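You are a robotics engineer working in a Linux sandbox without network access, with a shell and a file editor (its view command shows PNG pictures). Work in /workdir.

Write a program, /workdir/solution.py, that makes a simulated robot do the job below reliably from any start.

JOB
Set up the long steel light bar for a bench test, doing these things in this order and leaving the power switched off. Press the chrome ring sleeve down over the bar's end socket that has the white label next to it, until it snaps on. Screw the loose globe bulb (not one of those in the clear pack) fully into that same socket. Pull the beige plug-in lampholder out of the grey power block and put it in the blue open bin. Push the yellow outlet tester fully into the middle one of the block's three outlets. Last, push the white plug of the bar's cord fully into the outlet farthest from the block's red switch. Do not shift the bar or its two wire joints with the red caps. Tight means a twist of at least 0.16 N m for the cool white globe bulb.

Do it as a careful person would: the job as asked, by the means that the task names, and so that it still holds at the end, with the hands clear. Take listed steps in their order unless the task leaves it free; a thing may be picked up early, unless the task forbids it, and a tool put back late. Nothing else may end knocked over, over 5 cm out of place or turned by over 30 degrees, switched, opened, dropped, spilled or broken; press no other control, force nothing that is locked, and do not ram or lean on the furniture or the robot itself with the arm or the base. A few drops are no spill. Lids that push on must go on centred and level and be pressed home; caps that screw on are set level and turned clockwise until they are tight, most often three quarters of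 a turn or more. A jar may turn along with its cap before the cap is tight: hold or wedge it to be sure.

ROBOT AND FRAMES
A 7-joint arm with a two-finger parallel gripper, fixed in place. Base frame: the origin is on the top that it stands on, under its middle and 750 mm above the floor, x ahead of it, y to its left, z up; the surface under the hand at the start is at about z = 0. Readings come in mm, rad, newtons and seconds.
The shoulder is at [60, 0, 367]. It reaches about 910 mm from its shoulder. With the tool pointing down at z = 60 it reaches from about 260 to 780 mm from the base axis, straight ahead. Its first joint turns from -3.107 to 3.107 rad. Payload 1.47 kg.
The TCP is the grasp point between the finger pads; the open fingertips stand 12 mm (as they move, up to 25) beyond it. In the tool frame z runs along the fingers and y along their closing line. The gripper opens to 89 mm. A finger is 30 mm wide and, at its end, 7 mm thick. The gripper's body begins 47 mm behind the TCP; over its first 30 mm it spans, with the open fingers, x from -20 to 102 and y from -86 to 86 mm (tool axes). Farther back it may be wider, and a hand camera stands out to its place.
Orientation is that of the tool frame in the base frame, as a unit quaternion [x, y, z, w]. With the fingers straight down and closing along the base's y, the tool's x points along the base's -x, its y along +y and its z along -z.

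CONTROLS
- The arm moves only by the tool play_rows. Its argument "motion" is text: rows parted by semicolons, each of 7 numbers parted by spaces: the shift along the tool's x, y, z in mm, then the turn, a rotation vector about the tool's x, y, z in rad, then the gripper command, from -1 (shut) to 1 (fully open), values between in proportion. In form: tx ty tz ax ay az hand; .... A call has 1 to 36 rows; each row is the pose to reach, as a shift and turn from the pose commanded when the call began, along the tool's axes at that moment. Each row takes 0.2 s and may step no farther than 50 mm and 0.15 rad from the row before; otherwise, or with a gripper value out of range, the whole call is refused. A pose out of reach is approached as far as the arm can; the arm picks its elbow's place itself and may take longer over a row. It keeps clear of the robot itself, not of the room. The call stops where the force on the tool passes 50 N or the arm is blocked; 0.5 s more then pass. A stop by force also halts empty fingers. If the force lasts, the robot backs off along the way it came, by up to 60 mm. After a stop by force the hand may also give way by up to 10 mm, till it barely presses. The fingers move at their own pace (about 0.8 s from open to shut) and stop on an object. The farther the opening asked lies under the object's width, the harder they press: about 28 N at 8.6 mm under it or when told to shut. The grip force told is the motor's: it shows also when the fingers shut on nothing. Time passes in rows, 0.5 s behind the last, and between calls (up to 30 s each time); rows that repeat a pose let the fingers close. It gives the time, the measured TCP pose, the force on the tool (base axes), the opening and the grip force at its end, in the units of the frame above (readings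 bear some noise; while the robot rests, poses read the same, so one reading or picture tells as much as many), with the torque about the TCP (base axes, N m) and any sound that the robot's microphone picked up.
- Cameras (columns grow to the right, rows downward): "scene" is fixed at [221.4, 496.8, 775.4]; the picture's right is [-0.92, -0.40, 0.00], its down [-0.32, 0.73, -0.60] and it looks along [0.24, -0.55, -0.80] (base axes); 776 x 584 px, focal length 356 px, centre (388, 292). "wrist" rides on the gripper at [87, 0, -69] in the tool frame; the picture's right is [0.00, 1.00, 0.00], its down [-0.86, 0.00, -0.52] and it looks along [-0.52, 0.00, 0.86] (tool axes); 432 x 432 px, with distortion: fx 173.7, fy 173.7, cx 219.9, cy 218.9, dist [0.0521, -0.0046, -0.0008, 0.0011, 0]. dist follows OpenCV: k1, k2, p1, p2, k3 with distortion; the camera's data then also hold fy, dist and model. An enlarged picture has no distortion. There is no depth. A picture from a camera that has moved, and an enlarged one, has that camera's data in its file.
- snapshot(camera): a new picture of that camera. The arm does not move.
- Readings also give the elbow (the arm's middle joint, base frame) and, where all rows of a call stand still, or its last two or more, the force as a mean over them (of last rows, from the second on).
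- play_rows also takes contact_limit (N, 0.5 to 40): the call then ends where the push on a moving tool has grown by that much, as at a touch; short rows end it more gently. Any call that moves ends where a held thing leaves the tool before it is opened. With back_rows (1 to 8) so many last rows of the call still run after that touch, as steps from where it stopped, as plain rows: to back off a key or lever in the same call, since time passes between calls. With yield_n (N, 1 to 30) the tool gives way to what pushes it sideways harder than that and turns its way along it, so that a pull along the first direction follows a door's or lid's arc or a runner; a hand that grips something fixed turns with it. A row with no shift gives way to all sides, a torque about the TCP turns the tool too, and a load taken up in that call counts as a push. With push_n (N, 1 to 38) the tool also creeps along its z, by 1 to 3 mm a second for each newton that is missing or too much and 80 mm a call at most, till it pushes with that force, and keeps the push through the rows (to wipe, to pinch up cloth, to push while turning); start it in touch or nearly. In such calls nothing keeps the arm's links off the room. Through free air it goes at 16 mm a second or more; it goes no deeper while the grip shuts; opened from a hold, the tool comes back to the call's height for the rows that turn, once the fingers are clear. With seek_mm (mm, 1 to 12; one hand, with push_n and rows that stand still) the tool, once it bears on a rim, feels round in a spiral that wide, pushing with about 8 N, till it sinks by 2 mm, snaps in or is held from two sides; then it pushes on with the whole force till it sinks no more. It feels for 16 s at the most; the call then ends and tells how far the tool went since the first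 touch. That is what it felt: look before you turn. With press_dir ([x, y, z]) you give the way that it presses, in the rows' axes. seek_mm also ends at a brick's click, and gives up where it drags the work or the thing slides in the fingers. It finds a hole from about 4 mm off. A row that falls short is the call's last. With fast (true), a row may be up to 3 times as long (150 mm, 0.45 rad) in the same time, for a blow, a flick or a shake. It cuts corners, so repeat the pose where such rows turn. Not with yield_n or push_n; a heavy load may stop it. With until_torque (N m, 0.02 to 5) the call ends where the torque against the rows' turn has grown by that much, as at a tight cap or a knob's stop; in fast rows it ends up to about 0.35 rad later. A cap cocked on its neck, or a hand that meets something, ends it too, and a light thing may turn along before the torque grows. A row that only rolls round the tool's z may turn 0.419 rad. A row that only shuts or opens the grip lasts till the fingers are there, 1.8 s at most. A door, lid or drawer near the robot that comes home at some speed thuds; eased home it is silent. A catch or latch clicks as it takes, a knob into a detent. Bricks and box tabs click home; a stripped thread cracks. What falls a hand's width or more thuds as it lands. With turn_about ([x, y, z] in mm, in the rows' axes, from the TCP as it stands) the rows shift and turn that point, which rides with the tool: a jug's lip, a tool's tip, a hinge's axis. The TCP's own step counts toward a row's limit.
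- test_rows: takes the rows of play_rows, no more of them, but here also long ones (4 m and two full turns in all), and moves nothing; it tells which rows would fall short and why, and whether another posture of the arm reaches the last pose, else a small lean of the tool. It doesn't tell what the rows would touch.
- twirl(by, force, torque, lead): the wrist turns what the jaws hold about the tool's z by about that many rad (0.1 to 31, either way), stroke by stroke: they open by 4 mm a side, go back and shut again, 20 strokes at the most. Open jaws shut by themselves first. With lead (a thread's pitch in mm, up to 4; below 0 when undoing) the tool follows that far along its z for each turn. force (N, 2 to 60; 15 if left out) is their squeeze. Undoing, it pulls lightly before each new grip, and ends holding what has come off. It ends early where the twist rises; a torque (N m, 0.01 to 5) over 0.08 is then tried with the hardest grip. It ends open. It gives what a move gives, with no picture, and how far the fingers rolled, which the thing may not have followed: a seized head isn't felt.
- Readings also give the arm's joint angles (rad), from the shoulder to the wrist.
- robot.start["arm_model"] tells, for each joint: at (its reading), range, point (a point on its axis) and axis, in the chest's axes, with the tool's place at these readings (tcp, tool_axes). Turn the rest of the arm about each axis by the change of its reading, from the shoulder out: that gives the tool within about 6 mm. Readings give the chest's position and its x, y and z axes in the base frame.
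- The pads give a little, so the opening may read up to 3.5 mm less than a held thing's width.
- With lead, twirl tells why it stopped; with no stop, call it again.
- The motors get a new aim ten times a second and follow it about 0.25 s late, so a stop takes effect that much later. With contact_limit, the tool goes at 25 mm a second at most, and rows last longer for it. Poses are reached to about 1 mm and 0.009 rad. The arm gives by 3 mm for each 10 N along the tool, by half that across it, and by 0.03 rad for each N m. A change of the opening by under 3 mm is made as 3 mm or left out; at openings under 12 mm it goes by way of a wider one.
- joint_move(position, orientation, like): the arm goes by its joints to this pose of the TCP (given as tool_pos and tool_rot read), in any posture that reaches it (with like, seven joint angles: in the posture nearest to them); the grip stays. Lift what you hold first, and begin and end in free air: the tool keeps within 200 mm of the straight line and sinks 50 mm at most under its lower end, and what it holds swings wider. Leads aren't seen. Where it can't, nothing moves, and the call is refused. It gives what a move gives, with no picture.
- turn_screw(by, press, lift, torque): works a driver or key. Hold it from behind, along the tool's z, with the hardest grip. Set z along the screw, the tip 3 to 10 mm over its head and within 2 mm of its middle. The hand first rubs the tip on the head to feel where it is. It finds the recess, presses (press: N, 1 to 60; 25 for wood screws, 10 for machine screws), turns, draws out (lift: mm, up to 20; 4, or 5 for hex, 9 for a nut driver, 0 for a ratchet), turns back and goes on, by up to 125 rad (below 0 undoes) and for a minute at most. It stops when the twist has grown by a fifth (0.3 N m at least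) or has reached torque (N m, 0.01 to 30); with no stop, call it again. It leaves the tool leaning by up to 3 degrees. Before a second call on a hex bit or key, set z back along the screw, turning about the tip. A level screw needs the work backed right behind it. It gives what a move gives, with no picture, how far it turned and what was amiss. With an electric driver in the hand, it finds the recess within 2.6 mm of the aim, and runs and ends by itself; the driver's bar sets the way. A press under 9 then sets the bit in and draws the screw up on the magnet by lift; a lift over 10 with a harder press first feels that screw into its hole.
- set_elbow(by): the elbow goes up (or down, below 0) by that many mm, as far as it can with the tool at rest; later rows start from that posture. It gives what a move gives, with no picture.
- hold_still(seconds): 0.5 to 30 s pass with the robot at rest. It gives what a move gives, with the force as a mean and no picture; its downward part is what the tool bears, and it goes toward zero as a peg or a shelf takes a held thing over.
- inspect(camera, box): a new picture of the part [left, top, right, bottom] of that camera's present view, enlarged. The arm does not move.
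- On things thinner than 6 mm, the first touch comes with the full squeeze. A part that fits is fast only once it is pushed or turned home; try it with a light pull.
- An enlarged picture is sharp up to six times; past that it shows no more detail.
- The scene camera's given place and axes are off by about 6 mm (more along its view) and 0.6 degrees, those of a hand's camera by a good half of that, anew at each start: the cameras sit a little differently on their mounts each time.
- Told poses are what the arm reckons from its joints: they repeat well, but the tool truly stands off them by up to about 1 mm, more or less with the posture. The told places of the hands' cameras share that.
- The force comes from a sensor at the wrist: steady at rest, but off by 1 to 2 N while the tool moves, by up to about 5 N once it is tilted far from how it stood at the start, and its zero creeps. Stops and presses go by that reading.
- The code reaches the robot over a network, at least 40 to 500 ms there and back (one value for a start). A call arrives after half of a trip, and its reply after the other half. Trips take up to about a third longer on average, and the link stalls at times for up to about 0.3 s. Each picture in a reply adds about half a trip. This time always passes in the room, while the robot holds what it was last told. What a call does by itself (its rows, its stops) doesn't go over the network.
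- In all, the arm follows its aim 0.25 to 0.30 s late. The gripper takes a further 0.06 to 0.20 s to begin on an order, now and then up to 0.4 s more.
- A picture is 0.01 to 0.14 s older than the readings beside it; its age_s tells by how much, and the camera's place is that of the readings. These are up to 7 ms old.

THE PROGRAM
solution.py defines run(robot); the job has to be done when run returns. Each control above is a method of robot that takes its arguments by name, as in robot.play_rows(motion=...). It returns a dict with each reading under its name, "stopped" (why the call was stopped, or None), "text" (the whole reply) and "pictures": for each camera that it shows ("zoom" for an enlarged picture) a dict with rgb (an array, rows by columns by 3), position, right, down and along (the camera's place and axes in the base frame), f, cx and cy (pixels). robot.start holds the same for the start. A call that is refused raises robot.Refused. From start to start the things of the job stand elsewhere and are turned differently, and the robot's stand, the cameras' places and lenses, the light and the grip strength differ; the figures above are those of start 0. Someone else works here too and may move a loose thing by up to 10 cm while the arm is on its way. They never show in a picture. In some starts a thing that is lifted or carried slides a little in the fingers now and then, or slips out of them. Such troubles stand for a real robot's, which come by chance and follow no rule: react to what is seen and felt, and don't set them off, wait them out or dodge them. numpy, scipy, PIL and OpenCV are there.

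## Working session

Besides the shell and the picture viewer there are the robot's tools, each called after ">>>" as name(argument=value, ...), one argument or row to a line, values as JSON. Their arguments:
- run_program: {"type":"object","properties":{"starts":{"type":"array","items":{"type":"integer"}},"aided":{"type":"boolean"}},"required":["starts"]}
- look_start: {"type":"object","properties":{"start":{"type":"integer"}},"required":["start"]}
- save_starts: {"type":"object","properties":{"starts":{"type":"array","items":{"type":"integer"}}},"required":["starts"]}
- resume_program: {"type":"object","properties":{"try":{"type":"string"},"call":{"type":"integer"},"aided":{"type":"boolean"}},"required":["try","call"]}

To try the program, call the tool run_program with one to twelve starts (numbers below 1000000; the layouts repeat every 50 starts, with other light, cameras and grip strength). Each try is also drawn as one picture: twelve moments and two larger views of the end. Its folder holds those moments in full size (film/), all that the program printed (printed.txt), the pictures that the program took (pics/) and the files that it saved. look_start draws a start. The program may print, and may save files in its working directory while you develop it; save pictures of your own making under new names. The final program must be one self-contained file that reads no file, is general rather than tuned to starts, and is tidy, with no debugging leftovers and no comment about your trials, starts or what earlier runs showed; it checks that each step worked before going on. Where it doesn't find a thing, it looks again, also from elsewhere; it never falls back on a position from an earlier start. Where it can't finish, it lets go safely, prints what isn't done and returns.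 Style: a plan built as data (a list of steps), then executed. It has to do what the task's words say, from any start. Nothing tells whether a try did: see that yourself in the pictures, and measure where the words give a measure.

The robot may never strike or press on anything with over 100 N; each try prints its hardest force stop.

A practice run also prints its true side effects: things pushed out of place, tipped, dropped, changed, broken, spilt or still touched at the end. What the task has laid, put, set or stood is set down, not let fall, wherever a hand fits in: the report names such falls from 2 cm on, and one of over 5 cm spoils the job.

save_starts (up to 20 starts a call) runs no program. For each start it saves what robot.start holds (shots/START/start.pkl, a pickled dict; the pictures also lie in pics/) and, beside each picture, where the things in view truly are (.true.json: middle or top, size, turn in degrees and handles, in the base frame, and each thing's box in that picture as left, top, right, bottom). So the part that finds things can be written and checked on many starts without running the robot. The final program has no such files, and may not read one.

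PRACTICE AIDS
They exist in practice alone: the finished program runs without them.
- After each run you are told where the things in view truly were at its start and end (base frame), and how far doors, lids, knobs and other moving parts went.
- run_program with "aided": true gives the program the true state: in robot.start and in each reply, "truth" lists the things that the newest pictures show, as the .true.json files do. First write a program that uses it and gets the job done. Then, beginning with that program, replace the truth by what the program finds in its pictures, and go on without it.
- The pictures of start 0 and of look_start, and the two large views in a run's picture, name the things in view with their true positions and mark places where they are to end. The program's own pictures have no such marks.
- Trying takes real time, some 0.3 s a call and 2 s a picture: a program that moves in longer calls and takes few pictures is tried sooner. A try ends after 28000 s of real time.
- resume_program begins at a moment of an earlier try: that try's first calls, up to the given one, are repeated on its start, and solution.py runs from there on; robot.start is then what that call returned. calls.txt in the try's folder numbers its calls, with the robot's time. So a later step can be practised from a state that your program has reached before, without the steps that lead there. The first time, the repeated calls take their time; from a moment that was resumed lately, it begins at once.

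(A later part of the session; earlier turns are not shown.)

```bash
cd /workdir && cat src/5_bench*
```

```text
# ---------------------------------------------------------------- looking, taking and laying down

HOVER = 70.0                # how far a thing is lifted to be carried
Hold = namedtuple("Hold", "pose width opening squeeze penalty")     # pose: the tool's, in the thing's frame

# Furniture and clutter as (low corner, high corner, rounding), from the table under the block's origin.
FURNITURE = {
    "wall": ((440, -2000, 0), (900, 2000, 2000), 0),
    "shelf": ((190, -2000, 640), (900, 2000, 900), 0),
    "brackets": ((300, -2000, 470), (900, 2000, 900), 0),
    "cabinet": ((-400, -1200, 0), (900, -420, 340), 0),
    "mirror": ((320, 170, 0), (900, 1000, 600), 0),
    "lamp": ((142, 801, 400), (142, 1100, 400), 100),
    "dish": ((265, -45, 0), (435, 125, 42), 0),
    "pen": ((85, -90, 0), (105, 80, 19), 0),
    "screwdriver": ((85, -320, 0), (125, -140, 31), 0),
    "block": ((-31, -250, 0), (31, 79, BLOCK_TOP), 0),
}
LOOKOUTS = [(130, -200), (130, 50), (130, 300), (130, 550), (-130, 570), (-40, 300)]
SPARE_PLACES = [(180, 300), (190, 230), (110, 270), (120, 190), (200, 160), (230, 340), (110, 350), (190, 530)]


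def round_holds(height, width, opening, squeeze=0.0, tilts=(0,)):
    """Holds from above for an upright round thing, with the TCP this far over its origin."""
    return [Hold(Pose(height * UP, pointing_down(azimuth, tilt)), width, opening, squeeze, abs(tilt) / 10)
            for tilt in tilts for azimuth in range(0, 360, 20)]


def flat_hold(angle, side, tips, width, opening, roll=0.0, penalty=0.0):
    """A hold across a thing's y, the fingers pointing at an angle from its x toward its z.

    tips is the (x, z) of the fingertips; side puts the camera on one side or the other.
    """
    R = turn([0, 1, 0], -angle)
    pose = Pose((tips[0], 0, tips[1]), axes_from(R[:, 0], side * R[:, 2])).backed(tip_length(width))
    return Hold(Pose(R=turn([1, 0, 0], roll)) @ pose, width, opening, 0.0, penalty)


def taking(grasp):
    """The tool's way to a grasp and up from it."""
    return [grasp.backed(50).raised(60), grasp.backed(50), grasp, grasp.raised(HOVER)]


def leaving(grasp):
    return taking(grasp)[::-1]


def turned(pose, step=20):
    """A pose in all its turns about the upright."""
    return [Pose(pose.p, turn(UP, yaw) @ pose.R) for yaw in range(0, 360, step)]


def rest_of(thing, pose):
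    """Which of its rests a thing is in."""
    return max(thing.rests, key=lambda rest: rest.R[2] @ pose.R[2])


class Bench:
    """The robot at the bench: what it has found there, and how it handles loose things."""

    def __init__(self, robot):
        self.arm = Arm(robot)
        self.eye, self.room = Eye(self.arm), self.arm.room
        self.block = self.floor = self.bar = None
        self.places = {}        # where each loose thing was last seen
        self.load = None        # the thing in the hand,
        self.hold = None        # how it was taken,
        self.held = None        # and its pose in the tool frame

    # Looking

    def go(self, poses):
        """Travels to the best of some (penalty, pose) that the arm finds a way to."""
        self.arm.approach([(cost, [[pose]], pose) for cost, pose in poses], self.arm.width)

    def overlook(self, azimuth):
        """Brings the hand high over the table, at about this azimuth."""
        below = self.arm.kin.shoulder * (1, 1, 0)
        self.go([(abs(aside) / 15 + out / 60 + lower / 60,
                  Pose(below + (334 + out) * level(azimuth + aside) + (311 - lower) * UP,
                       pointing_down(azimuth + aside, 15)))
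                 for aside in (0, 10, -10, 20, -20) for out in (0, 60) for lower in (0, 40, 80, 120)])

    def look_at(self, point, distance, slant=10, swing=0):
        """Brings the camera before a point, slanted from the side that lies `swing` off the far one."""
        azimuth = azimuth_of(point - self.arm.kin.shoulder) + swing
        self.go([(abs(aside) / 60 + abs(over) / 15 + farther / 30,
                  self.eye.pose_to_see(point, distance + farther, azimuth + aside, slant + over))
                 for aside in range(-150, 181, 30) for over in (0, 10, 20, 30, -15, -30, -45) for farther in (0, 60)])

    def on_bench(self, point):
        x, y, _ = self.floor.local(point)
        return -330 < x < 320 and -420 < y < 720 and self.room.gap_to("stand", point) > 0

    def note(self, thing, pose):
        """Keeps a thing's place, and keeps the arm clear of it."""
        self.places[thing.name] = pose
        self.room.put(thing.name, pose, *thing.bulk)

    def find(self, thing, near):
        """Where a loose thing lies: sought where it was last seen, or near a point, then everywhere."""
        last = self.places.get(thing.name)
        if last and (pose := self.examine(thing, last.p)):
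            return pose
        start = near if last is None else last.p
        lookouts = sorted((self.floor([x, y, 0]) for x, y in LOOKOUTS), key=lambda point: norm(point - start))
        for centre in [start, *lookouts]:
            centre = np.r_[centre[:2], thing.rests[0].p[2]]
            try:
                self.look_at(centre, 300)
            except OutOfReach:
                continue
            views = [self.eye.zoom(centre, 140)] if thing.colour is BRASS else [self.eye.wide()]
            for match in search(thing, views, centre, 280, self.on_bench)[:2]:
                if match.score > 0.6 * thing.least and (pose := self.examine(thing, match.pose.p)):
                    return pose
        raise Trouble(f"the {thing.name} is not to be found")

    def examine(self, thing, point):
        """A close look from above at what may be the thing; gives its pose or None."""
        for _ in range(2):
            try:
                self.look_at(point, 130 + 1.5 * thing.radius, slant=0)
            except OutOfReach:
                break
            best = best_of(search(thing, [self.eye.zoom(point, thing.radius + 25)], point, 20, self.on_bench))
            if best.score < thing.least:
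                break
            if norm((best.pose.p - point)[:2]) < 22:
                self.note(thing, best.pose)
                return best.pose
            point = best.pose.p
        return None

    def track(self, thing, pose):
        """The thing's exact pose if it still lies about there, else None."""
        twist = 0 if thing.colour is None else 8
        view = self.eye.zoom(pose.p, thing.radius + 5)
        best = fit(thing.outline, [view], pose, (4, 4, 0, 0, 0, twist), 1.5, keep=2)[0]
        if best.score < thing.least:
            return None
        self.note(thing, best.pose)
        return best.pose

    def stands_in(self, thing, seat):
        """Whether a thing that was let go or lost over a seat is seen to stand in it."""
        last = self.places.get(thing.name)
        if self.load or last is None or norm((last.p - seat.p)[:2]) > 25:
            return False
        self.look_at(seat.p, 190, slant=30)
        best = fit(thing.outline, [self.eye.zoom(seat.p, thing.radius + 15)], seat.raised(7), (3, 3, 9, 0, 0, 0), 1.5)[0]
        if best.score > 0.7 * thing.least:
            self.note(thing, best.pose)
        return best.score > 0.7 * thing.least

    # Taking

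    def pick(self, thing, holds, then=lambda grasp: []):
        """Goes to a thing at its noted place and shuts the fingers on it, in the best of some holds.

        `then` gives the poses that the tool has to reach after the lift.
        """
        arm, pose = self.arm, self.places[thing.name]
        options = [(hold.penalty, [taking(pose @ hold.pose) + then(pose @ hold.pose)], hold) for hold in holds]
        self.hold = hold = arm.approach(options, holds[0].opening, skip=[thing.name])
        arm.grip(hold.opening)
        for stop in 0, 1:
            arm.line(taking(pose @ hold.pose)[stop])
            pose = self.track(thing, pose)
            if pose is None:
                raise Moved(f"the {thing.name} is no longer where it was")
        way = taking(pose @ hold.pose)
        arm.settle(way[1])
        if arm.line(way[2], stride=8, touch=5) and norm(arm.pose.p - way[2].p) > 3:
            arm.line(way[1])
            raise Moved(f"the fingers met something on the way to the {thing.name}")
        if abs(arm.grip(hold.squeeze) - hold.width) > 4:
            arm.grip(hold.opening)
            arm.line(way[1])
            raise Moved(f"the fingers did not shut on the {thing.name}")
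        self.room.remove(thing.name)
        self.load, self.hold = thing, hold._replace(width=arm.width)
        self.held = hold.pose.inverse().moved((pose.p - (arm.pose @ hold.pose.inverse()).p) @ arm.pose.R * (1, 0, 1))

    def still_held(self):
        """Tells whether the thing is still in the hand; if not, notes where it was lost."""
        if self.load and self.arm.width < self.hold.width - 4:
            below = (self.arm.pose @ self.held).p * (1, 1, 0)
            self.places[self.load.name], self.load = self.load.rests[0].moved(below), None
        return self.load is not None

    def check_hold(self):
        name = self.load.name
        if not self.still_held():
            raise Trouble(f"the {name} slipped out of the fingers")

    def lift(self, height=HOVER):
        self.arm.line(self.arm.pose.raised(height), stride=20)
        self.check_hold()

    def follow_slide(self):
        """Looks at the held thing, and takes into account how it has slid in the fingers."""
        thing, tool = self.load, self.arm.pose
        view = self.eye.zoom(tool(self.held.p), thing.radius + 5)
        view.clear[:] = 1       # what lies between the fingers is never hidden by them
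        upright, across = axes_from(-UP, np.cross(UP, tool.R[:, 1])), 0 if thing.colour is None else 8
        straight, tipped = (fit(thing.outline, [view], tool @ self.held, (across, 1, 10, 0, tip, 0), 1.5, axes=upright)[0]
                            for tip in (0, 15))
        best = tipped if tipped.score > 1.2 * straight.score else straight
        if best.score < 0.8 * thing.least:
            raise BadHold(f"the {thing.name} does not sit well in the fingers")
        now = tool.inverse() @ best.pose
        now.p[1] = self.held.p[1]
        if best is tipped or norm(now.p - self.held.p) > 2:
            self.held = now

    # Laying down

    def tool_for(self, pose):
        """The tool's pose that puts the held thing in this pose."""
        return pose @ self.held.inverse()

    def tow(self, way):
        """Takes the held thing along straight lines through some poses of the tool."""
        for pose in way:
            stopped = self.arm.line(pose, stride=15)
            self.check_hold()
            if stopped:
                raise Trouble(f"the {self.load.name} is caught on something")

    def carry(self, targets, then=lambda pose: [], skip=()):
        """Takes the held thing over the best of some (penalty, pose), and gives that pose.

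        `then` gives further ways of the tool that have to be open with the thing there.
        """
        options = [(cost, [leaving(self.tool_for(pose)), *then(pose)], pose) for cost, pose in targets]
        try:
            return self.arm.approach(options, self.hold.opening, skip)
        finally:
            self.check_hold()

    def line_up(self, pose, height):
        """Holds the thing exactly this far over a pose."""
        self.arm.line(self.tool_for(pose).raised(height + 10), stride=20, touch=4)
        self.check_hold()
        self.follow_slide()
        self.arm.line(self.tool_for(pose).raised(height), stride=10, touch=3)
        self.arm.settle(self.tool_for(pose).raised(height))

    def touch_down(self, pose, force=2.5, beyond=10):
        """Lowers the thing till it bears; gives how far over the pose that is."""
        tool = self.tool_for(pose)
        self.arm.line(tool.raised(-beyond), stride=2, touch=force)
        self.check_hold()
        return self.arm.pose.p[2] - tool.p[2]

    def slide_over(self, pose):
        """Brings the thing over a pose at its present height."""
        tool = self.tool_for(pose)
        self.arm.settle(Pose(np.r_[tool.p[:2], self.arm.pose.p[2]], tool.R))

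    def sink_into(self, seat, play):
        """Lowers the thing onto a round seat, and tries a little aside for as long as it bears on the rim."""
        lowest = np.inf
        for shift in [0, *(size * level(azimuth) for size in (play, 2 * play) for azimuth in range(0, 720, 144))]:
            self.slide_over(seat.moved(shift))
            height = self.touch_down(seat.moved(shift), force=3)
            if height < 5:
                return
            if height < lowest - 3:
                seat, lowest = seat.moved(shift), height
            self.arm.nudge(5 * UP)
        raise BadHold(f"the {self.load.name} keeps catching on the socket's rim")

    def let_go(self):
        """Opens the fingers and draws them back and up; gives the pose that the thing was left in."""
        arm, pose = self.arm, self.arm.pose @ self.held
        arm.grip(self.hold.opening)
        self.note(self.load, pose)
        self.load = None
        for stop in leaving(arm.pose)[2:]:
            arm.line(stop, stride=25)
        return pose

    def set_down(self, pose):
        """Lowers the held thing to a pose on the table and leaves it there."""
        thing = self.load
        self.arm.line(self.tool_for(pose).raised(20), stride=20, touch=4)
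        self.touch_down(pose)
        left = self.let_go()
        self.note(thing, Pose(np.r_[left.p[:2], pose.p[2]], pose.R))

    def spare_poses(self, rest):
        """Poses in a rest on the free part of the table, as (penalty, pose)."""
        places = [self.floor([x, y, 0]) for x, y in SPARE_PLACES]
        free = [place for place in places if self.room.gaps(place[None], skip=["table"])[0] > 55]
        return [(i / 5, pose) for i, place in enumerate(free) for pose in turned(rest.moved(place), 30)]

    def lay(self, rest, next_holds=()):
        """Sets the held thing down on a free place, so that one can take it in the next hold."""
        def retaking(pose):
            return [taking(pose @ hold.pose) for hold in next_holds[:1]]

        self.set_down(self.carry(self.spare_poses(rest), retaking))
```

```bash
cd /workdir && cat src/6_job*
```

```text
# ---------------------------------------------------------------- the job

def tester_hold(angle, tips, roll=0.0, side=-1, penalty=0.0):
    """A hold of the tester; rolled by a quarter turn, it goes across its thinner way."""
    width = 27 if roll % 180 else 31
    return flat_hold(angle, side, tips, width, width + 22, roll, penalty)


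def moving_holds(angle, tips, roll=0.0):
    """Holds of the tester from above, tilted by more or less."""
    return [tester_hold(angle + tilt, tips, roll, side, abs(tilt) / 15)
            for tilt in (0, 15, -15, 30, -30) for side in (1, -1)]


def in_outlet(y, front, facing):
    """The pose, in the block's frame, of a thing whose point `front` is pushed home onto an outlet."""
    return Pose((0, y, 0), axes_from(np.array([facing, 0.0, 0.0]), -UP)) @ Pose(-np.array(front))


SLEEVE_HOLDS = round_holds(11, 49.5, 66, tilts=(0, 10, 20, 30))
BULB_HOLDS = round_holds(5, 76.5, FULL_OPENING, squeeze=70)
LAMPHOLDER_HOLDS = round_holds(-11, 35, 52, tilts=(0, 10, -10, 20, -20, 30, -30))
BULB_PITCH = 3.6
BULB_TWIST = 0.26           # N m; well over what counts as tight

# What goes into an outlet has to be taken aslant, and the tester from lying label down. For each way
# that such a thing may lie: the holds that bring it on, how it then lies (None: it is ready to
# go in), and holds that only move it to where the arm can reach those.
TESTER_TURNS = {
    LABEL_DOWN: ([tester_hold(29, (-4, -1.5))], None, moving_holds(-90, (-12, -3), 180)),
    ON_ITS_END: ([tester_hold(123, (-16, -1.5))], LABEL_DOWN, moving_holds(180, (-16, 0))),
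    **{rest: ([tester_hold(-147, (-16, 1.5), roll)], ON_ITS_END, moving_holds(-90, (-12, -3), roll))
       for rest, roll in ((LABEL_UP, 0), (ON_ONE_SIDE, -90), (ON_OTHER_SIDE, 90))},
}
PLUG_FROM_ABOVE = [flat_hold(-90, side, (0, abs(roll) / 3 - 5), 23, 31, roll, abs(roll) / 8 + (side < 0))
                   for side in (1, -1) for roll in (0, 8, -8, 16, -16, 24, -24)]
PLUG_TURNS = {PLUG.rests[0]: ([flat_hold(-27, 1, (-2, 6), 23, 36)], None, PLUG_FROM_ABOVE)}

# seat: its pose when home, in the block's frame; prongs: their length; back: how far that lies
# behind its origin; opening: that of the fingers as they come down on its back.
Insert = namedtuple("Insert", "thing turns seat prongs back opening")
TESTER_INSERT = Insert(TESTER, TESTER_TURNS, in_outlet(0, (17.5, 0, -2.5), -1), 18.5, 36, 0)
PLUG_INSERT = Insert(PLUG, PLUG_TURNS, in_outlet(OUTLET_PITCH, (9, 0, 0), 1), 16, 25, 30)

# The cord runs under the two wires and round their caps, so it has to be drawn out low and from
# slack. Its ways are given as (x, y, heading) in the bar's frame.
PLUG_CROSSING = [(-148, 113, 34), (-80, 91, 74), (10, 81, 84), (90, 80, 70), (165, 72, 58)]
CORD_LOOP = [(-178, 156, 92), (-166, 200, 84), (-154, 244, 79), (-138, 288, 73), (-120, 331, 69), (-110, 381, 66),
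             (-105, 431, 66)]
CORD_SLACK = 320.0
CORD_WIDTH = 4.9


class Job(Bench):
    """The steps of the job. Each raises Trouble unless it has seen or felt that it worked."""

    def __init__(self, robot):
        super().__init__(robot)
        self.blows = 0          # pushes made on the sleeve
        self.screwed = 0.0      # rad that the bulb has been turned by
        self.pulled = False     # whether the lampholder has left its outlet
        self.slack = 0.0        # how much cord has been paid out

    # Getting to know the bench

    def survey(self):
        """Finds the block and the bar from high above."""
        views = []
        self.room.put("things", Pose(), (150, -900, 0), (900, 900, 130))
        self.room.put("shelf", Pose(), (380, -900, 640), (900, 900, 900))
        sweep = [-50, 10, 65] if azimuth_of(self.arm.pose.p) < 10 else [65, 10, -50]
        for azimuth in [*sweep, 90, 40, -20, -80]:
            try:
                self.overlook(azimuth)
            except OutOfReach:
                continue
            views.append(self.eye.wide())
            if len(views) >= 3 and (block := search_block(views)).score > 0.35:
                self.set_block(block.pose)
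                if (bar := search_bar(views, self.on_bench)).score > 0.25:
                    self.set_bar(bar.pose)
                    return self.room.put("things", self.floor, (90, -420, 0), (320, 720, 100))
        raise Trouble("the power block and the light bar are not both to be found")

    def set_block(self, pose):
        self.block, self.floor = pose, standing(*pose.p[:2], 0, pose.yaw)
        for name, solid in FURNITURE.items():
            self.room.put(name, self.floor, *solid)
        self.note(LAMPHOLDER, LAMPHOLDER.rests[0].moved(self.floor([0, -OUTLET_PITCH, 0])))

    def set_bar(self, pose):
        self.bar = pose
        self.room.put("bar", pose, (-53, -23.5, -RIM_HEIGHT), (53, 460, 20 - RIM_HEIGHT))
        self.room.put("socket", pose, (-8, -8, -RIM_HEIGHT), (8, 8, -10), 10)
        self.room.put("other sockets", pose, (-10, 137, -RIM_HEIGHT), (10, 440, -10), 10)

    def by_bar(self, x, y, height=0.0):
        """A point given in the bar's frame, at a height over the table."""
        return self.bar([x, y, height - RIM_HEIGHT])

    def learn_mount(self):
        """Looks at the two free outlets from five sides, which fixes their place and the camera's mount."""
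        middle, views, poses = self.block([0, OUTLET_PITCH / 2, 0]), [], []
        for distance, slant, swing in (260, 20, 0), (190, 30, 70), (170, 10, 0), (190, 30, -70), (260, 35, 130):
            try:
                self.look_at(middle, distance, slant, swing)
            except OutOfReach:
                continue
            view = self.eye.zoom(middle, 60)
            match = fit(OUTLETS, [view], poses[-1] if poses else self.block, (12, 12, 2, 0, 0, 2), 1.5)[0]
            if match.score > 0.4:
                views.append(view), poses.append(match.pose)
        if len(views) < 3:
            raise Trouble("the outlets are not clearly seen")
        self.eye.mount, block = calibrate(OUTLETS, views, poses, BLOCK_TOP)
        self.set_block(block)

    def find_loose_things(self):
        """Finds what stands about, so that the hand can go low round it."""
        self.find(BIN, self.floor([200, -30, 0]))
        self.find(TESTER, self.floor([100, 150, 0]))
        self.find(BULB, self.by_bar(120, -120))
        self.room.remove("things")

    def find_socket(self):
        """The exact place of the labelled socket, from close above."""
        self.look_at(self.bar.p, 190)
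        match = fit(SOCKET, [self.eye.zoom(self.bar.p, 45)], self.bar, (15, 15, 0, 0, 0, 0), 1.5)[0]
        if match.score < 0.3:
            raise Trouble("the socket is not clearly seen")
        self.set_bar(match.pose)

    def fetch(self, thing, holds, near, then=lambda grasp: []):
        """Finds a thing and takes hold of it, following it if it is moved meanwhile."""
        for _ in range(4):
            self.find(thing, near)
            try:
                return self.pick(thing, holds, then)
            except Moved as trouble:
                print(f"Looking again: {trouble}.")
                across = self.hold.pose.R[:, 1]
                holds = [hold._replace(penalty=hold.penalty + abs(hold.pose.R[:, 1] @ across)) for hold in holds]
        raise Trouble(f"the {thing.name} could not be taken")

    # The sleeve and the bulb

    def press_sleeve(self):
        arm = self.arm
        if self.stands_in(SLEEVE, Pose(self.bar.p + 2.5 * UP)):
            self.pick(SLEEVE, SLEEVE_HOLDS)
            self.lift()
        elif not self.load:
            self.find_socket()
            self.fetch(SLEEVE, SLEEVE_HOLDS, self.bar.p)
            self.lift()
        seat = self.carry([(0, pose) for pose in turned(Pose(self.bar.p + 2.5 * UP))], skip=["socket", "bar"])
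        self.line_up(seat, 26)
        arm.listen()
        self.sink_into(seat, 1.5)
        if not arm.heard("snap"):
            # The snap takes more force than the fingers can keep up, so the push is a brisk one.
            run_up, follow = (50, 24) if self.blows else (16, 20)
            self.blows += 1
            arm.line(arm.pose.raised(run_up), stride=10)
            self.check_hold()
            arm.nudge(-(run_up + follow) * UP, fast=run_up + follow > 50)
        if not arm.heard("snap"):
            raise BadHold("the sleeve did not snap on")
        self.let_go()
        self.note(SLEEVE, seat)

    def set_bulb(self):
        if self.stands_in(BULB, Pose(self.bar.p + 40 * UP)):
            return
        if not self.load:
            self.find_socket()
            self.fetch(BULB, BULB_HOLDS, self.bar.p)
            self.lift()
        seat = self.carry([(0, pose) for pose in turned(Pose(self.bar.p + 44.5 * UP))])
        self.line_up(seat, 25)
        self.sink_into(seat, 2)
        self.arm.nudge(-UP)
        self.screw(min(2.5, 2.7 - self.arm.q[6]), 0.2, until_torque=0.1)
        self.let_go()

    def tighten_bulb(self):
        arm = self.arm
        centre = np.r_[self.bar.p[:2], self.places[BULB.name].p[2]]
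        grasps = turned(Pose(centre + 5 * UP, pointing_down(0)))
        arm.grip(FULL_OPENING)
        grasp = arm.approach([(0, [taking(grasp)], grasp) for grasp in grasps], FULL_OPENING, [BULB.name])
        arm.line(grasp, stride=10, touch=5)
        for _ in range(10):
            self.roll(-1.8 - arm.q[6], 0.4)
            arm.settle(Pose(centre + 5 * UP, pointing_down(arm.pose.yaw)))
            arm.grip(70)
            idle, before = arm.moment[2], self.screwed
            arm.nudge(-0.8 * UP)
            stopped = self.screw(3.6, 0.12, until_torque=0.1)
            while stopped and arm.q[6] < 2.8 and abs(arm.moment[2] - idle) < BULB_TWIST:
                self.screw(0.05, 0.05)
            centre[2] -= (self.screwed - before) * BULB_PITCH / (2 * np.pi)
            self.note(BULB, Pose(centre))
            twist = abs(arm.moment[2] - idle)
            arm.grip(FULL_OPENING)
            if twist >= BULB_TWIST:
                break
        else:
            raise Trouble("the bulb does not get tight")
        arm.line(arm.pose.raised(100), stride=25)

    def roll(self, angle, stride, lead=0.0, **options):
        """Turns the tool about its own axis by so many rad, going down a thread of this lead."""
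        angles = np.linspace(0, angle, int(abs(angle) / stride - 1e-6) + 2)[1:]
        return self.arm.play([(0, 0, a * lead / (2 * np.pi), 0, 0, a) for a in angles], **options)

    def screw(self, angle, stride, **options):
        """Turns the bulb down its thread; tells whether that was stopped."""
        before = self.arm.q[6]
        stopped = self.roll(angle, stride, BULB_PITCH, **options)
        self.screwed += self.arm.q[6] - before
        return stopped

    # The lampholder

    def bin_lampholder(self):
        arm = self.arm
        place = self.find(BIN, self.floor([200, -30, 0]))
        if not self.load:
            self.pull_lampholder()
        tools = [(abs(aside) / 20, Pose(place.p - 25 * UP, pointing_down(place.yaw + flip + aside)))
                 for flip in (0, 180) for aside in (0, 15, -15)]
        seat = self.carry([(cost, tool @ self.held) for cost, tool in tools], skip=[BIN.name])
        if self.track(BIN, place) is None:
            raise Trouble("the bin has moved")
        arm.line(self.tool_for(seat).raised(20), stride=10, touch=4)
        if self.touch_down(seat, beyond=20) > 20:
            raise Trouble("the lampholder met the bin's rim")
        self.let_go()

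    def pull_lampholder(self):
        arm = self.arm
        self.pick(LAMPHOLDER, LAMPHOLDER_HOLDS)
        arm.listen()
        arm.line(arm.pose.raised(40), stride=20)
        self.pulled = arm.heard("pop")
        if not self.pulled:
            self.load = None
            raise Trouble("the lampholder did not come out")
        self.lift(40)

    # The tester and the plug

    def plug_in(self, insert):
        seat = self.block @ insert.seat
        if not self.stands_in(insert.thing, seat):
            if not self.load:
                self.make_ready(insert.thing, insert.turns)
            self.carry([(0, seat)], skip=["block"])
            self.start_in_outlet(insert)
        self.press_home(insert)

    def make_ready(self, thing, turns):
        """Takes and lays down a thing till it can be lifted in the hold from which it goes in."""
        for _ in range(12):
            rest = rest_of(thing, self.find(thing, self.floor([150, 250, 0])))
            holds, goal, moving = turns[rest]
            try:
                try:
                    self.pick(thing, holds)
                except OutOfReach:
                    goal = rest
                    self.pick(thing, moving)
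            except Moved as trouble:
                print(f"Looking again: {trouble}.")
                continue
            self.lift()
            if goal is None:
                return
            self.lay(goal, turns[goal][0])
        raise Trouble(f"the {thing.name} could not be taken in the right hold")

    def start_in_outlet(self, insert):
        """Puts the held thing's prongs into an outlet, far enough for it to stand there."""
        arm, seat = self.arm, self.block @ insert.seat
        self.line_up(seat, insert.prongs + 6)
        arm.listen()
        for shift in 0, 4, -4:
            aim = seat.moved(shift * self.block.R[:, 0])
            self.slide_over(aim)
            height = self.touch_down(aim, force=3, beyond=0)
            if height > insert.prongs - 4:
                touched = arm.pose.p[2]
                arm.play(np.zeros((3, 6)), push_n=10, seek_mm=4, press_dir=(-UP @ arm.pose.R).tolist())
                height += arm.pose.p[2] - touched
            if height <= insert.prongs - 4:
                arm.press(13)
                arm.nudge(3 * UP)
                return self.let_go()
            arm.line(arm.pose.raised(6), stride=6)
        raise BadHold(f"the {self.load.name} did not find the slots")

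    def press_home(self, insert):
        """Presses with the fingertips on the back of a thing that stands in an outlet till it snaps in."""
        arm, seat = self.arm, self.block @ insert.seat
        if not arm.heard("snap"):
            back = seat([-insert.back, 0, 0])
            clearance = self.places[insert.thing.name].p[2] - seat.p[2] + 4
            options = []
            for azimuth, tilt in grid(range(0, 360, 90), (0, 8, -8, 16, -16, 24, -24)):
                tool = Pose(back, pointing_down(self.block.yaw + azimuth, tilt)).backed(tip_length(0))
                if insert.opening == 0:
                    tool = tool.moved(15 * np.sign(tool.R[2, 0]) * tool.R[:, 0] * (tilt != 0))
                if insert.opening == 0 or azimuth % 180:
                    options.append((abs(tilt) / 10, [[tool.raised(70), tool]], tool))
            arm.grip(insert.opening)
            tool = arm.approach(options, insert.opening, [insert.thing.name])
            arm.settle(tool.raised(70))
            arm.line(tool.raised(clearance), stride=10, touch=4)
            arm.grip(0)
            arm.line(tool.raised(-3), stride=2, touch=3)
            arm.press(46)
            arm.line(arm.pose.raised(12), stride=6)
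            arm.grip(insert.opening)
            arm.line(tool.raised(70), stride=15)
        if not arm.heard("snap"):
            raise Trouble(f"the {insert.thing.name} did not snap in")
        self.note(insert.thing, seat)
        arm.listen()

    # The cord

    def cross_bar(self):
        """Takes the plug low over the bar, to the side from which the cord can be drawn out."""
        def crossing(grasp):
            flip = 180 * (grasp.R[:, 0] @ self.places[PLUG.name].R[:, 0] < 0)
            ahead = [stop for stop in PLUG_CROSSING[:-1] if stop[0] > self.bar.local(grasp.p)[0] + 20]
            return [self.arm.leant(self.by_bar(x, y, 33), pointing_down(self.bar.yaw + heading + flip))
                    for x, y, heading in [*ahead, PLUG_CROSSING[-1]]]

        if not self.load:
            self.fetch(PLUG, PLUG_FROM_ABOVE, self.by_bar(-195, 135), crossing)
            self.lift(25)
        self.tow(crossing(self.arm.pose))
        carried = self.arm.pose @ self.held
        self.set_down(standing(*carried.p[:2], PLUG.rests[0].p[2], carried.yaw))

    def pay_out(self):
        """Carries the cord's far strand out beyond the red caps, so that the plug draws on slack and not on them."""
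        arm = self.arm
        while self.slack < CORD_SLACK - 50:
            self.look_at(self.by_bar(-175, 90), 240, slant=0)
            view = self.eye.zoom(self.by_bar(-175, 90), 110)
            options = []
            for y in 40, 65, 90, 115:
                guess = Pose(self.by_bar(-185, y), turn(UP, 10) @ self.bar.R)
                strand = fit(CORD, [view], guess, (50, 0, 0, 0, 0, 35), 2, axes=self.bar.R)[0]
                if strand.score > 0.35 and self.room.gap_to("stand", strand.pose.p) > 25:
                    options += self.cord_ways(strand.pose)
            grasp, way = arm.approach(options, 36)
            arm.grip(36)
            arm.line(grasp.raised(15), stride=20)
            arm.line(grasp.raised(-6), stride=2, touch=3)
            arm.nudge(0.7 * UP)
            arm.grip(0)
            for pose in [arm.pose.raised(20), *way, way[-1].raised(-24)]:
                before = arm.pose.p
                if abs(arm.width - CORD_WIDTH) > 2.5 or arm.line(pose, stride=15):
                    arm.grip(36)
                    raise Trouble("the cord is not in the fingers")
                self.slack += norm((arm.pose.p - before)[:2])
            arm.grip(36)
            arm.line(arm.pose.raised(100), stride=25)

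    def cord_ways(self, strand):
        """Options for taking the cord at a place and carrying it along its loop; the more slack, the better."""
        arm, options = self.arm, []
        for flip in 0, 180:
            R = pointing_down(strand.yaw + 90 + flip)
            grasp = arm.leant(strand.p, R, R[:, 1])
            way = []
            for x, y, heading in CORD_LOOP:
                way.append(arm.leant(self.by_bar(x, y, 32), pointing_down(self.bar.yaw + heading + flip)))
                missing = CORD_SLACK - self.slack - norm((way[-1].p - grasp.p)[:2])
                path = [grasp.raised(80), grasp, *way, way[-1].raised(-24), way[-1].raised(76)]
                if missing > -30:
                    options.append((abs(missing) / 40, [path], (grasp, list(way))))
        return options

    # Ending, and getting out of trouble

    def stand_clear(self):
        self.arm.grip(60)
        self.overlook(0)

    def recover(self, afresh):
        """After trouble: brings the hand up; to begin afresh, lays down what it holds."""
        arm = self.arm
        del arm.refused[:-2]
        if not self.still_held():
            arm.line(arm.pose.raised(max(0.0, 170 - arm.pose.p[2])), stride=15)
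            return
        arm.line(arm.pose.raised(max(0.0, 110 - (arm.pose @ self.held).p[2])), stride=10)
        if self.load is TESTER or afresh and self.load is not LAMPHOLDER:
            self.lay(rest_of(self.load, self.places[self.load.name]))


Step = namedtuple("Step", "title action tries")


def build_plan(job):
    return [
        Step("find the power block and the light bar", job.survey, 2),
        Step("measure the outlets", job.learn_mount, 2),
        Step("find the bin, the tester and the bulb", job.find_loose_things, 2),
        Step("press the sleeve onto the labelled socket", job.press_sleeve, 6),
        Step("set the bulb in that socket", job.set_bulb, 6),
        Step("screw the bulb tight", job.tighten_bulb, 3),
        Step("move the lampholder from the block to the bin", job.bin_lampholder, 6),
        Step("push the tester into the middle outlet", partial(job.plug_in, TESTER_INSERT), 8),
        Step("bring the plug across the bar", job.cross_bar, 5),
        Step("pay out slack cord", job.pay_out, 5),
        Step("push the plug into the outlet farthest from the switch", partial(job.plug_in, PLUG_INSERT), 8),
        Step("take the hand away", job.stand_clear, 2),
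    ]


def carry_out(job, step):
    """Does a step, with its further tries; tells whether it is done."""
    for attempt in range(step.tries):
        try:
            step.action()
            return True
        except Trouble as trouble:
            print(f"While trying to {step.title}: {trouble}.")
            afresh = isinstance(trouble, BadHold) or attempt % 3 == 2
        try:
            job.recover(afresh)
        except Trouble as trouble:
            print(f"While clearing up: {trouble}.")
    return False


def run(robot):
    job = Job(robot)
    plan = build_plan(job)
    for index, step in enumerate(plan):
        if not carry_out(job, step):
            print("Not done:", "; ".join(left.title for left in plan[index:]))
            return
    print("The job is done.")
```

```bash
cd /workdir && cat dev.py off.py res.py lg.sh build.sh ed.py sp.py; ls runs/054_start2 runs/054_start9
```

```text
# ================================================================ development only
import pickle as _pickle, time as _time, traceback as _tb, base64 as _b64, zlib as _zlib
np.set_printoptions(precision=1, suppress=True, linewidth=220)
_LOG = open('log.txt', 'w'); _SHOTS = []; _T0 = _time.process_time(); _print = print
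SCENE = True; RESUME = None; FIRST = 0; LAST = 99; _STATES = {}
def log(*a):
    _LOG.write(' '.join(str(x) for x in a) + '\n'); _LOG.flush()
def print(*a):
    log('PRINT', *a); _print(*a)
def _caller():
    return '>'.join(f.name for f in _tb.extract_stack()[:-2] if f.name not in ('<module>', 'run', '_run', 'call', 'play', 'wrap', '<lambda>', 'view_of', 'carry_out', '_carry', '_fs2', '_sh2') and 'solution' in f.filename)[-70:]
class Recorder:
    def __init__(s, robot):
        s._r = robot; s.start = robot.start; s.Refused = robot.Refused; s.n = 0; s.last = robot.start; s.truth = None
    def __getattr__(s, name):
        def call(**kw):
            s.n += 1
            try: r = getattr(s._r, name)(**kw)
            except s.Refused as e:
                log('#%d' % s.n, name, 'REFUSED', e, _caller(), kw.get('like')); raise
            known = ('time', 'tool_', 'contact_force', 'moment', 'gripper_w', 'finger_f', 'joint angles', 'elbow', 'joints allow', 'chest', 'truth', 'mean force', 'stops so far', 'picture', 'zoom', 'wrist')
            extra = [l[:150] for l in r['text'].split('\n') if l and not l.startswith(known)]
            if name in ('inspect', 'snapshot'):
                pic = list(r['pictures'].values())[-1]; s.truth = r.get('truth')
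                _SHOTS.append(dict(n=s.n, tag=_caller(), pic=pic, p=s.last['tool_pos'], rot=s.last['tool_rot'], w=s.last['gripper_width'], truth=r.get('truth'), fits=[], mount=(_JOB[0].eye.mount.p, _JOB[0].eye.mount.R)))
                log('#%d' % s.n, 'pic', len(_SHOTS) - 1, _caller())
                caps = [(t['name'][:5], t['centre'][:2]) for t in r.get('truth') or [] if 'splice' in t['name'] and 'centre' in t]
                if caps and _JOB[0].bar is not None and _STATES and max(_STATES) >= 8: log('   CAPS', [(n, _JOB[0].bar.local([*c, 0])[:2].round().tolist()) for n, c in caps])
            elif 'tool_pos' in r:
                s.last = r
                log('#%d' % s.n, name[:5], _caller(), 't%.0f' % r['time'], np.array(r['tool_pos']), 'F', np.array(r['contact_force']), 'M', r['moment'], 'w', r['gripper_width'], 'q', np.round(r['joint angles'], 2).tolist(), extra or '')
            else: log('#%d' % s.n, name, r['text'])
            return r
        return call
_NAMES = dict(SLEEVE='chrome socket sleeve', BULB='cool white globe bulb', LAMPHOLDER='plug-in lampholder', BIN='parts bin', TESTER='outlet tester', PLUG='extension cord plug', SOCKET='fourth lampholder', OUTLETS='middle bench outlet')
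def _oname(o):
    for k, v in globals().items():
        if k.isupper() and (v is o or getattr(v, 'outline', None) is o): return k
def _report(name, m):
    if m.pose is None: return log('   SEE', name, 'none')
    _SHOTS[-1]['fits'].append((name, m.pose.p, m.pose.R, m.score))
    t = [(x['centre'], x.get('yaw'), x.get('tilt')) for x in _JOB[0].arm.robot.truth or [] if x['name'] == _NAMES.get(name) and 'centre' in x]
    log('   SEE', name, '%.2f' % m.score, m.pose.p, 'yaw %.0f' % m.pose.yaw, 'up', np.round(m.pose.R[2], 2).tolist(), 'TRUE %s' % t if t else '')
_fit = fit; _search = search; _JOB = [None]
def fit(outline, *a, **k):
    r = _fit(outline, *a, **k)
    if not _tb.extract_stack()[-2].name.startswith(('search', '<listcomp>')): _report(_oname(outline), r[0])
    return r
def search(thing, *a, **k):
    t = _time.process_time(); r = _search(thing, *a, **k)
    for m in r[:2] or [Match(None, 0)]: _report(_oname(thing.outline), m)
    if _time.process_time() - t > 3: log('   slow search %.0f' % (_time.process_time() - t))
    return r
_choose = Arm.choose
def _ch(self, options, *a, **k):
    t = _time.process_time()
    try: return _choose(self, options, *a, **k)
    finally:
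        if _time.process_time() - t > 3: log('   slow choose %.0f' % (_time.process_time() - t), len(options))
Arm.choose = _ch
def _enc(v):
    if isinstance(v, Pose): return ('Pose', v.p, v.R)
    if isinstance(v, dict): return {k: _enc(x) for k, x in v.items()}
    if type(v) in (tuple, list): return type(v)(_enc(x) for x in v)
    return v
def _dec(v):
    if isinstance(v, tuple) and len(v) == 3 and isinstance(v[0], str) and v[0] == 'Pose': return Pose(v[1], v[2])
    if isinstance(v, dict): return {k: _dec(x) for k, x in v.items()}
    if type(v) in (tuple, list): return type(v)(_dec(x) for x in v)
    return v
_carry = carry_out; _Job = Job; _plan = build_plan
def carry_out(job, step):
    i = [s.title for s in _plan(job)].index(step.title)
    if not FIRST <= i <= LAST: return True
    rec = job.arm.robot
    st = {k: v for k, v in rec.start.items() if k not in ('truth', 'pictures')}
    st['pictures'] = {k: {**p, 'rgb': None} for k, p in rec.start['pictures'].items()}
    _STATES[i] = dict(n=rec.n, start=st, job=_enc({k: v for k, v in vars(job).items() if k not in ('arm', 'eye', 'room', 'load', 'hold', 'held', 'seeming')}), solids=_enc(job.room.solids), mount=_enc(job.eye.mount), opening=job.arm.opening)
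    log('STEP', i, step.title, 'after call', rec.n)
    r = _carry(job, step)
    if i == 5: log('NOTE screwed %.1f' % job.screwed)
    if i >= 8 and SCENE: rec.snapshot(camera='scene')
    return r
def Job(robot):
    if RESUME:
        S = _pickle.loads(_zlib.decompress(_b64.b64decode(RESUME))); now = robot.start
        for p in S['start']['pictures'].values(): p['rgb'] = np.zeros((432, 432, 3), np.uint8)
        robot.start = S['start']; robot.n = S['n']
    job = _JOB[0] = _Job(robot)
    if RESUME:
        vars(job).update(_dec(S['job'])); job.room.solids.update(_dec(S['solids'])); job.eye.mount = _dec(S['mount']); job.arm.opening = S['opening']; job.arm.take(now); job.arm.aim = job.arm.pose
        for k in set(job.room.solids) - set(S['solids']): job.room.remove(k)
    return job
_run = run
def run(robot):
    try: _run(Recorder(robot))
    except Exception: print(_tb.format_exc())
    finally:
        log('CPU', _time.process_time() - _T0); _pickle.dump(_SHOTS, open('shots.pkl', 'wb')); _pickle.dump(_STATES, open('states.pkl', 'wb'))
_fs = Bench.follow_slide
_OFF = dict(sleeve=(0, 0, -11), bulb=(0, 0, -11.5), tester=(1.5, 0, 0), plug=(0, 0, 0), lampholder=(0, 0, -28))
def _fs2(self):
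    h = self.held; name = self.load.name
    try: _fs(self)
    finally:
        tool = self.arm.pose; t = [x for x in self.arm.robot.truth or [] if x['name'] == _NAMES[name.upper()] and 'centre' in x]
        log('   HELD', name, 'world error of new held', t and np.array(t[0]['centre']) - tool(self.held(_OFF[name])), 'tilt', t and t[0].get('tilt'), 'SLID %s deg %.1f' % (tool.R @ (self.held.p - h.p), self.held.angle_to(h)) if h is not self.held else '')
Bench.follow_slide = _fs2
# offline Job rebuilt from a saved step state
import pickle,glob,time,numpy as np
from lib import *
np.set_printoptions(precision=2,suppress=True,linewidth=200)
def _dec(v):
    if isinstance(v, tuple) and len(v) == 3 and isinstance(v[0], str) and v[0] == 'Pose': return Pose(v[1], v[2])
    if isinstance(v, dict): return {k: _dec(x) for k, x in v.items()}
    if type(v) in (tuple, list): return type(v)(_dec(x) for x in v)
    return v
class R: Refused=RuntimeError
def job(run,step):
    S=pickle.load(open(glob.glob('runs/'+run+'*')[0]+'/states.pkl','rb'))[step]
    for p in S['start']['pictures'].values(): p['rgb']=np.zeros((432,432,3),np.uint8)
    r=R(); r.start=S['start']; j=Job(r); vars(j).update(_dec(S['job'])); j.room.solids.clear(); j.room.solids.update(_dec(S['solids'])); j.eye.mount=_dec(S['mount']); return j
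def why(j,path,opening,skip=()):
    a=j.arm
    for p in path:
        gs={n:a.hand_gap(p,opening,[m for m in j.room.solids if m not in (n,'table')]) for n in j.room.solids if n not in (*skip,'table')}
        n=min(gs,key=gs.get); qs=a.kin.postures(p)
        print(p.p,'wrist %.0f'%norm(p.backed(247).p-a.kin.shoulder),n,'%.0f'%gs[n],[(q.round(1).tolist(),round(a.link_gap(q,skip))) for q in qs[:2]])
# res.py RUNDIR STEP [LAST]  -> hooks.py
import sys,pickle,zlib,base64,glob
d=glob.glob('runs/'+sys.argv[1]+'*')[0]; i=int(sys.argv[2]); S=pickle.load(open(d+'/states.pkl','rb'))[i]
open('hooks.py','w').write('RESUME=%r\nFIRST=%d\nLAST=%s\n'%(base64.b64encode(zlib.compress(pickle.dumps(S))),i,sys.argv[3] if len(sys.argv)>3 else 99))
print(d,'call',S['n'])
#!/bin/bash
# lg.sh RUN [pattern] : compact log
for d in runs/$1*; do echo "== $d"; grep -E "${2:-STEP|PRINT|SEE|slow|REFUSED|heard|stopped|CPU|leant}" $d/log.txt | sed -E "s/ up \[0.0, 0.0, 1.0\]//; s/ M \[[^]]*\]//; s/; the commanded pose.*//; s/\.0([],)])/\1/g" | cut -c1-${W:-200}; done
#!/bin/bash
# build.sh final | dev | exp
cd /workdir
case $1 in
 final) cat src/*.py > solution.py;;
 dev) cat src/*.py dev.py > solution.py; [ -f hooks.py ] && cat hooks.py >> solution.py;;
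 exp) cat src/*.py exp.py dev.py > solution.py; [ -f hooks.py ] && cat hooks.py >> solution.py;;
esac
cat src/*.py > lib.py
python -m py_compile solution.py && wc -l solution.py
def sub(path, old, new, count=1):
    path='/workdir/'+path if '.' in path else __import__('glob').glob('/workdir/src/%s*'%path)[0]
    s=open(path).read()
    assert old in s, (path, old[:70])
    open(path,'w').write(s.replace(old,new,count))
def between(path, a, b, new):
    path='/workdir/'+path if '.' in path else __import__('glob').glob('/workdir/src/%s*'%path)[0]
    s=open(path).read(); i=s.index(a); j=s.index(b,i) if b else len(s)
    open(path,'w').write(s[:i]+new+s[j:])
import pickle,sys,glob,cv2,numpy as np,lib
from dv import *
# sp.py RUNGLOB idx|all cols size [raw]
d=sys.argv[1]; ds=sorted(glob.glob('runs/'+d+'*')) if d!='-' else [sorted(glob.glob('runs/*'))[-1]]
cols=int(sys.argv[3]); sz=int(sys.argv[4]) if len(sys.argv)>4 else 432
ims=[]
for d in ds:
    o=pickle.load(open(d+'/shots.pkl','rb'))
    a=sys.argv[2]
    idx=range(len(o)) if a=='all' else range(*[int(v) for v in a.split(':')]) if a[0].isdigit() and ':' in a else [int(i) for i in a.split(',')] if a[-1].isdigit() else [i for i,s in enumerate(o) if re.search(a,s['tag'])]
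    for i in idx:
        if i>=len(o): continue
        s=o[i]; v=View(s['pic'],Pose(s['p'],Rotation.from_quat(s['rot']).as_matrix()),s['w'],Pose(*s.get('mount',())))
        items=[(getattr(getattr(lib,n),'outline',getattr(lib,n)),Pose(p,R)) for n,p,R,sc in s.get('fits',[])[:2]] if len(sys.argv)<6 else []
        if s['pic']['rgb'].shape[0]!=s['pic']['rgb'].shape[1]: im=cv2.resize(np.ascontiguousarray(gam(s['pic']['rgb'])[...,::-1]),(sz*4//3,sz),interpolation=cv2.INTER_AREA)
        else: im=overlay(v,items,sz,False)
        cv2.putText(im,'%s:%d %s'%(d.split('start')[1],i,' '.join('%.2f'%f[3] for f in s.get('fits',[])[:2])),(3,14),0,.5,(0,255,255)); ims.append(im)
sheet(ims,cols)
runs/054_start2:
calls.txt
film
film.png
log.txt
pics
printed.txt
shots.pkl
solution.py
states.pkl

runs/054_start9:
calls.txt
film
film.png
log.txt
pics
printed.txt
shots.pkl
solution.py
states.pkl
```

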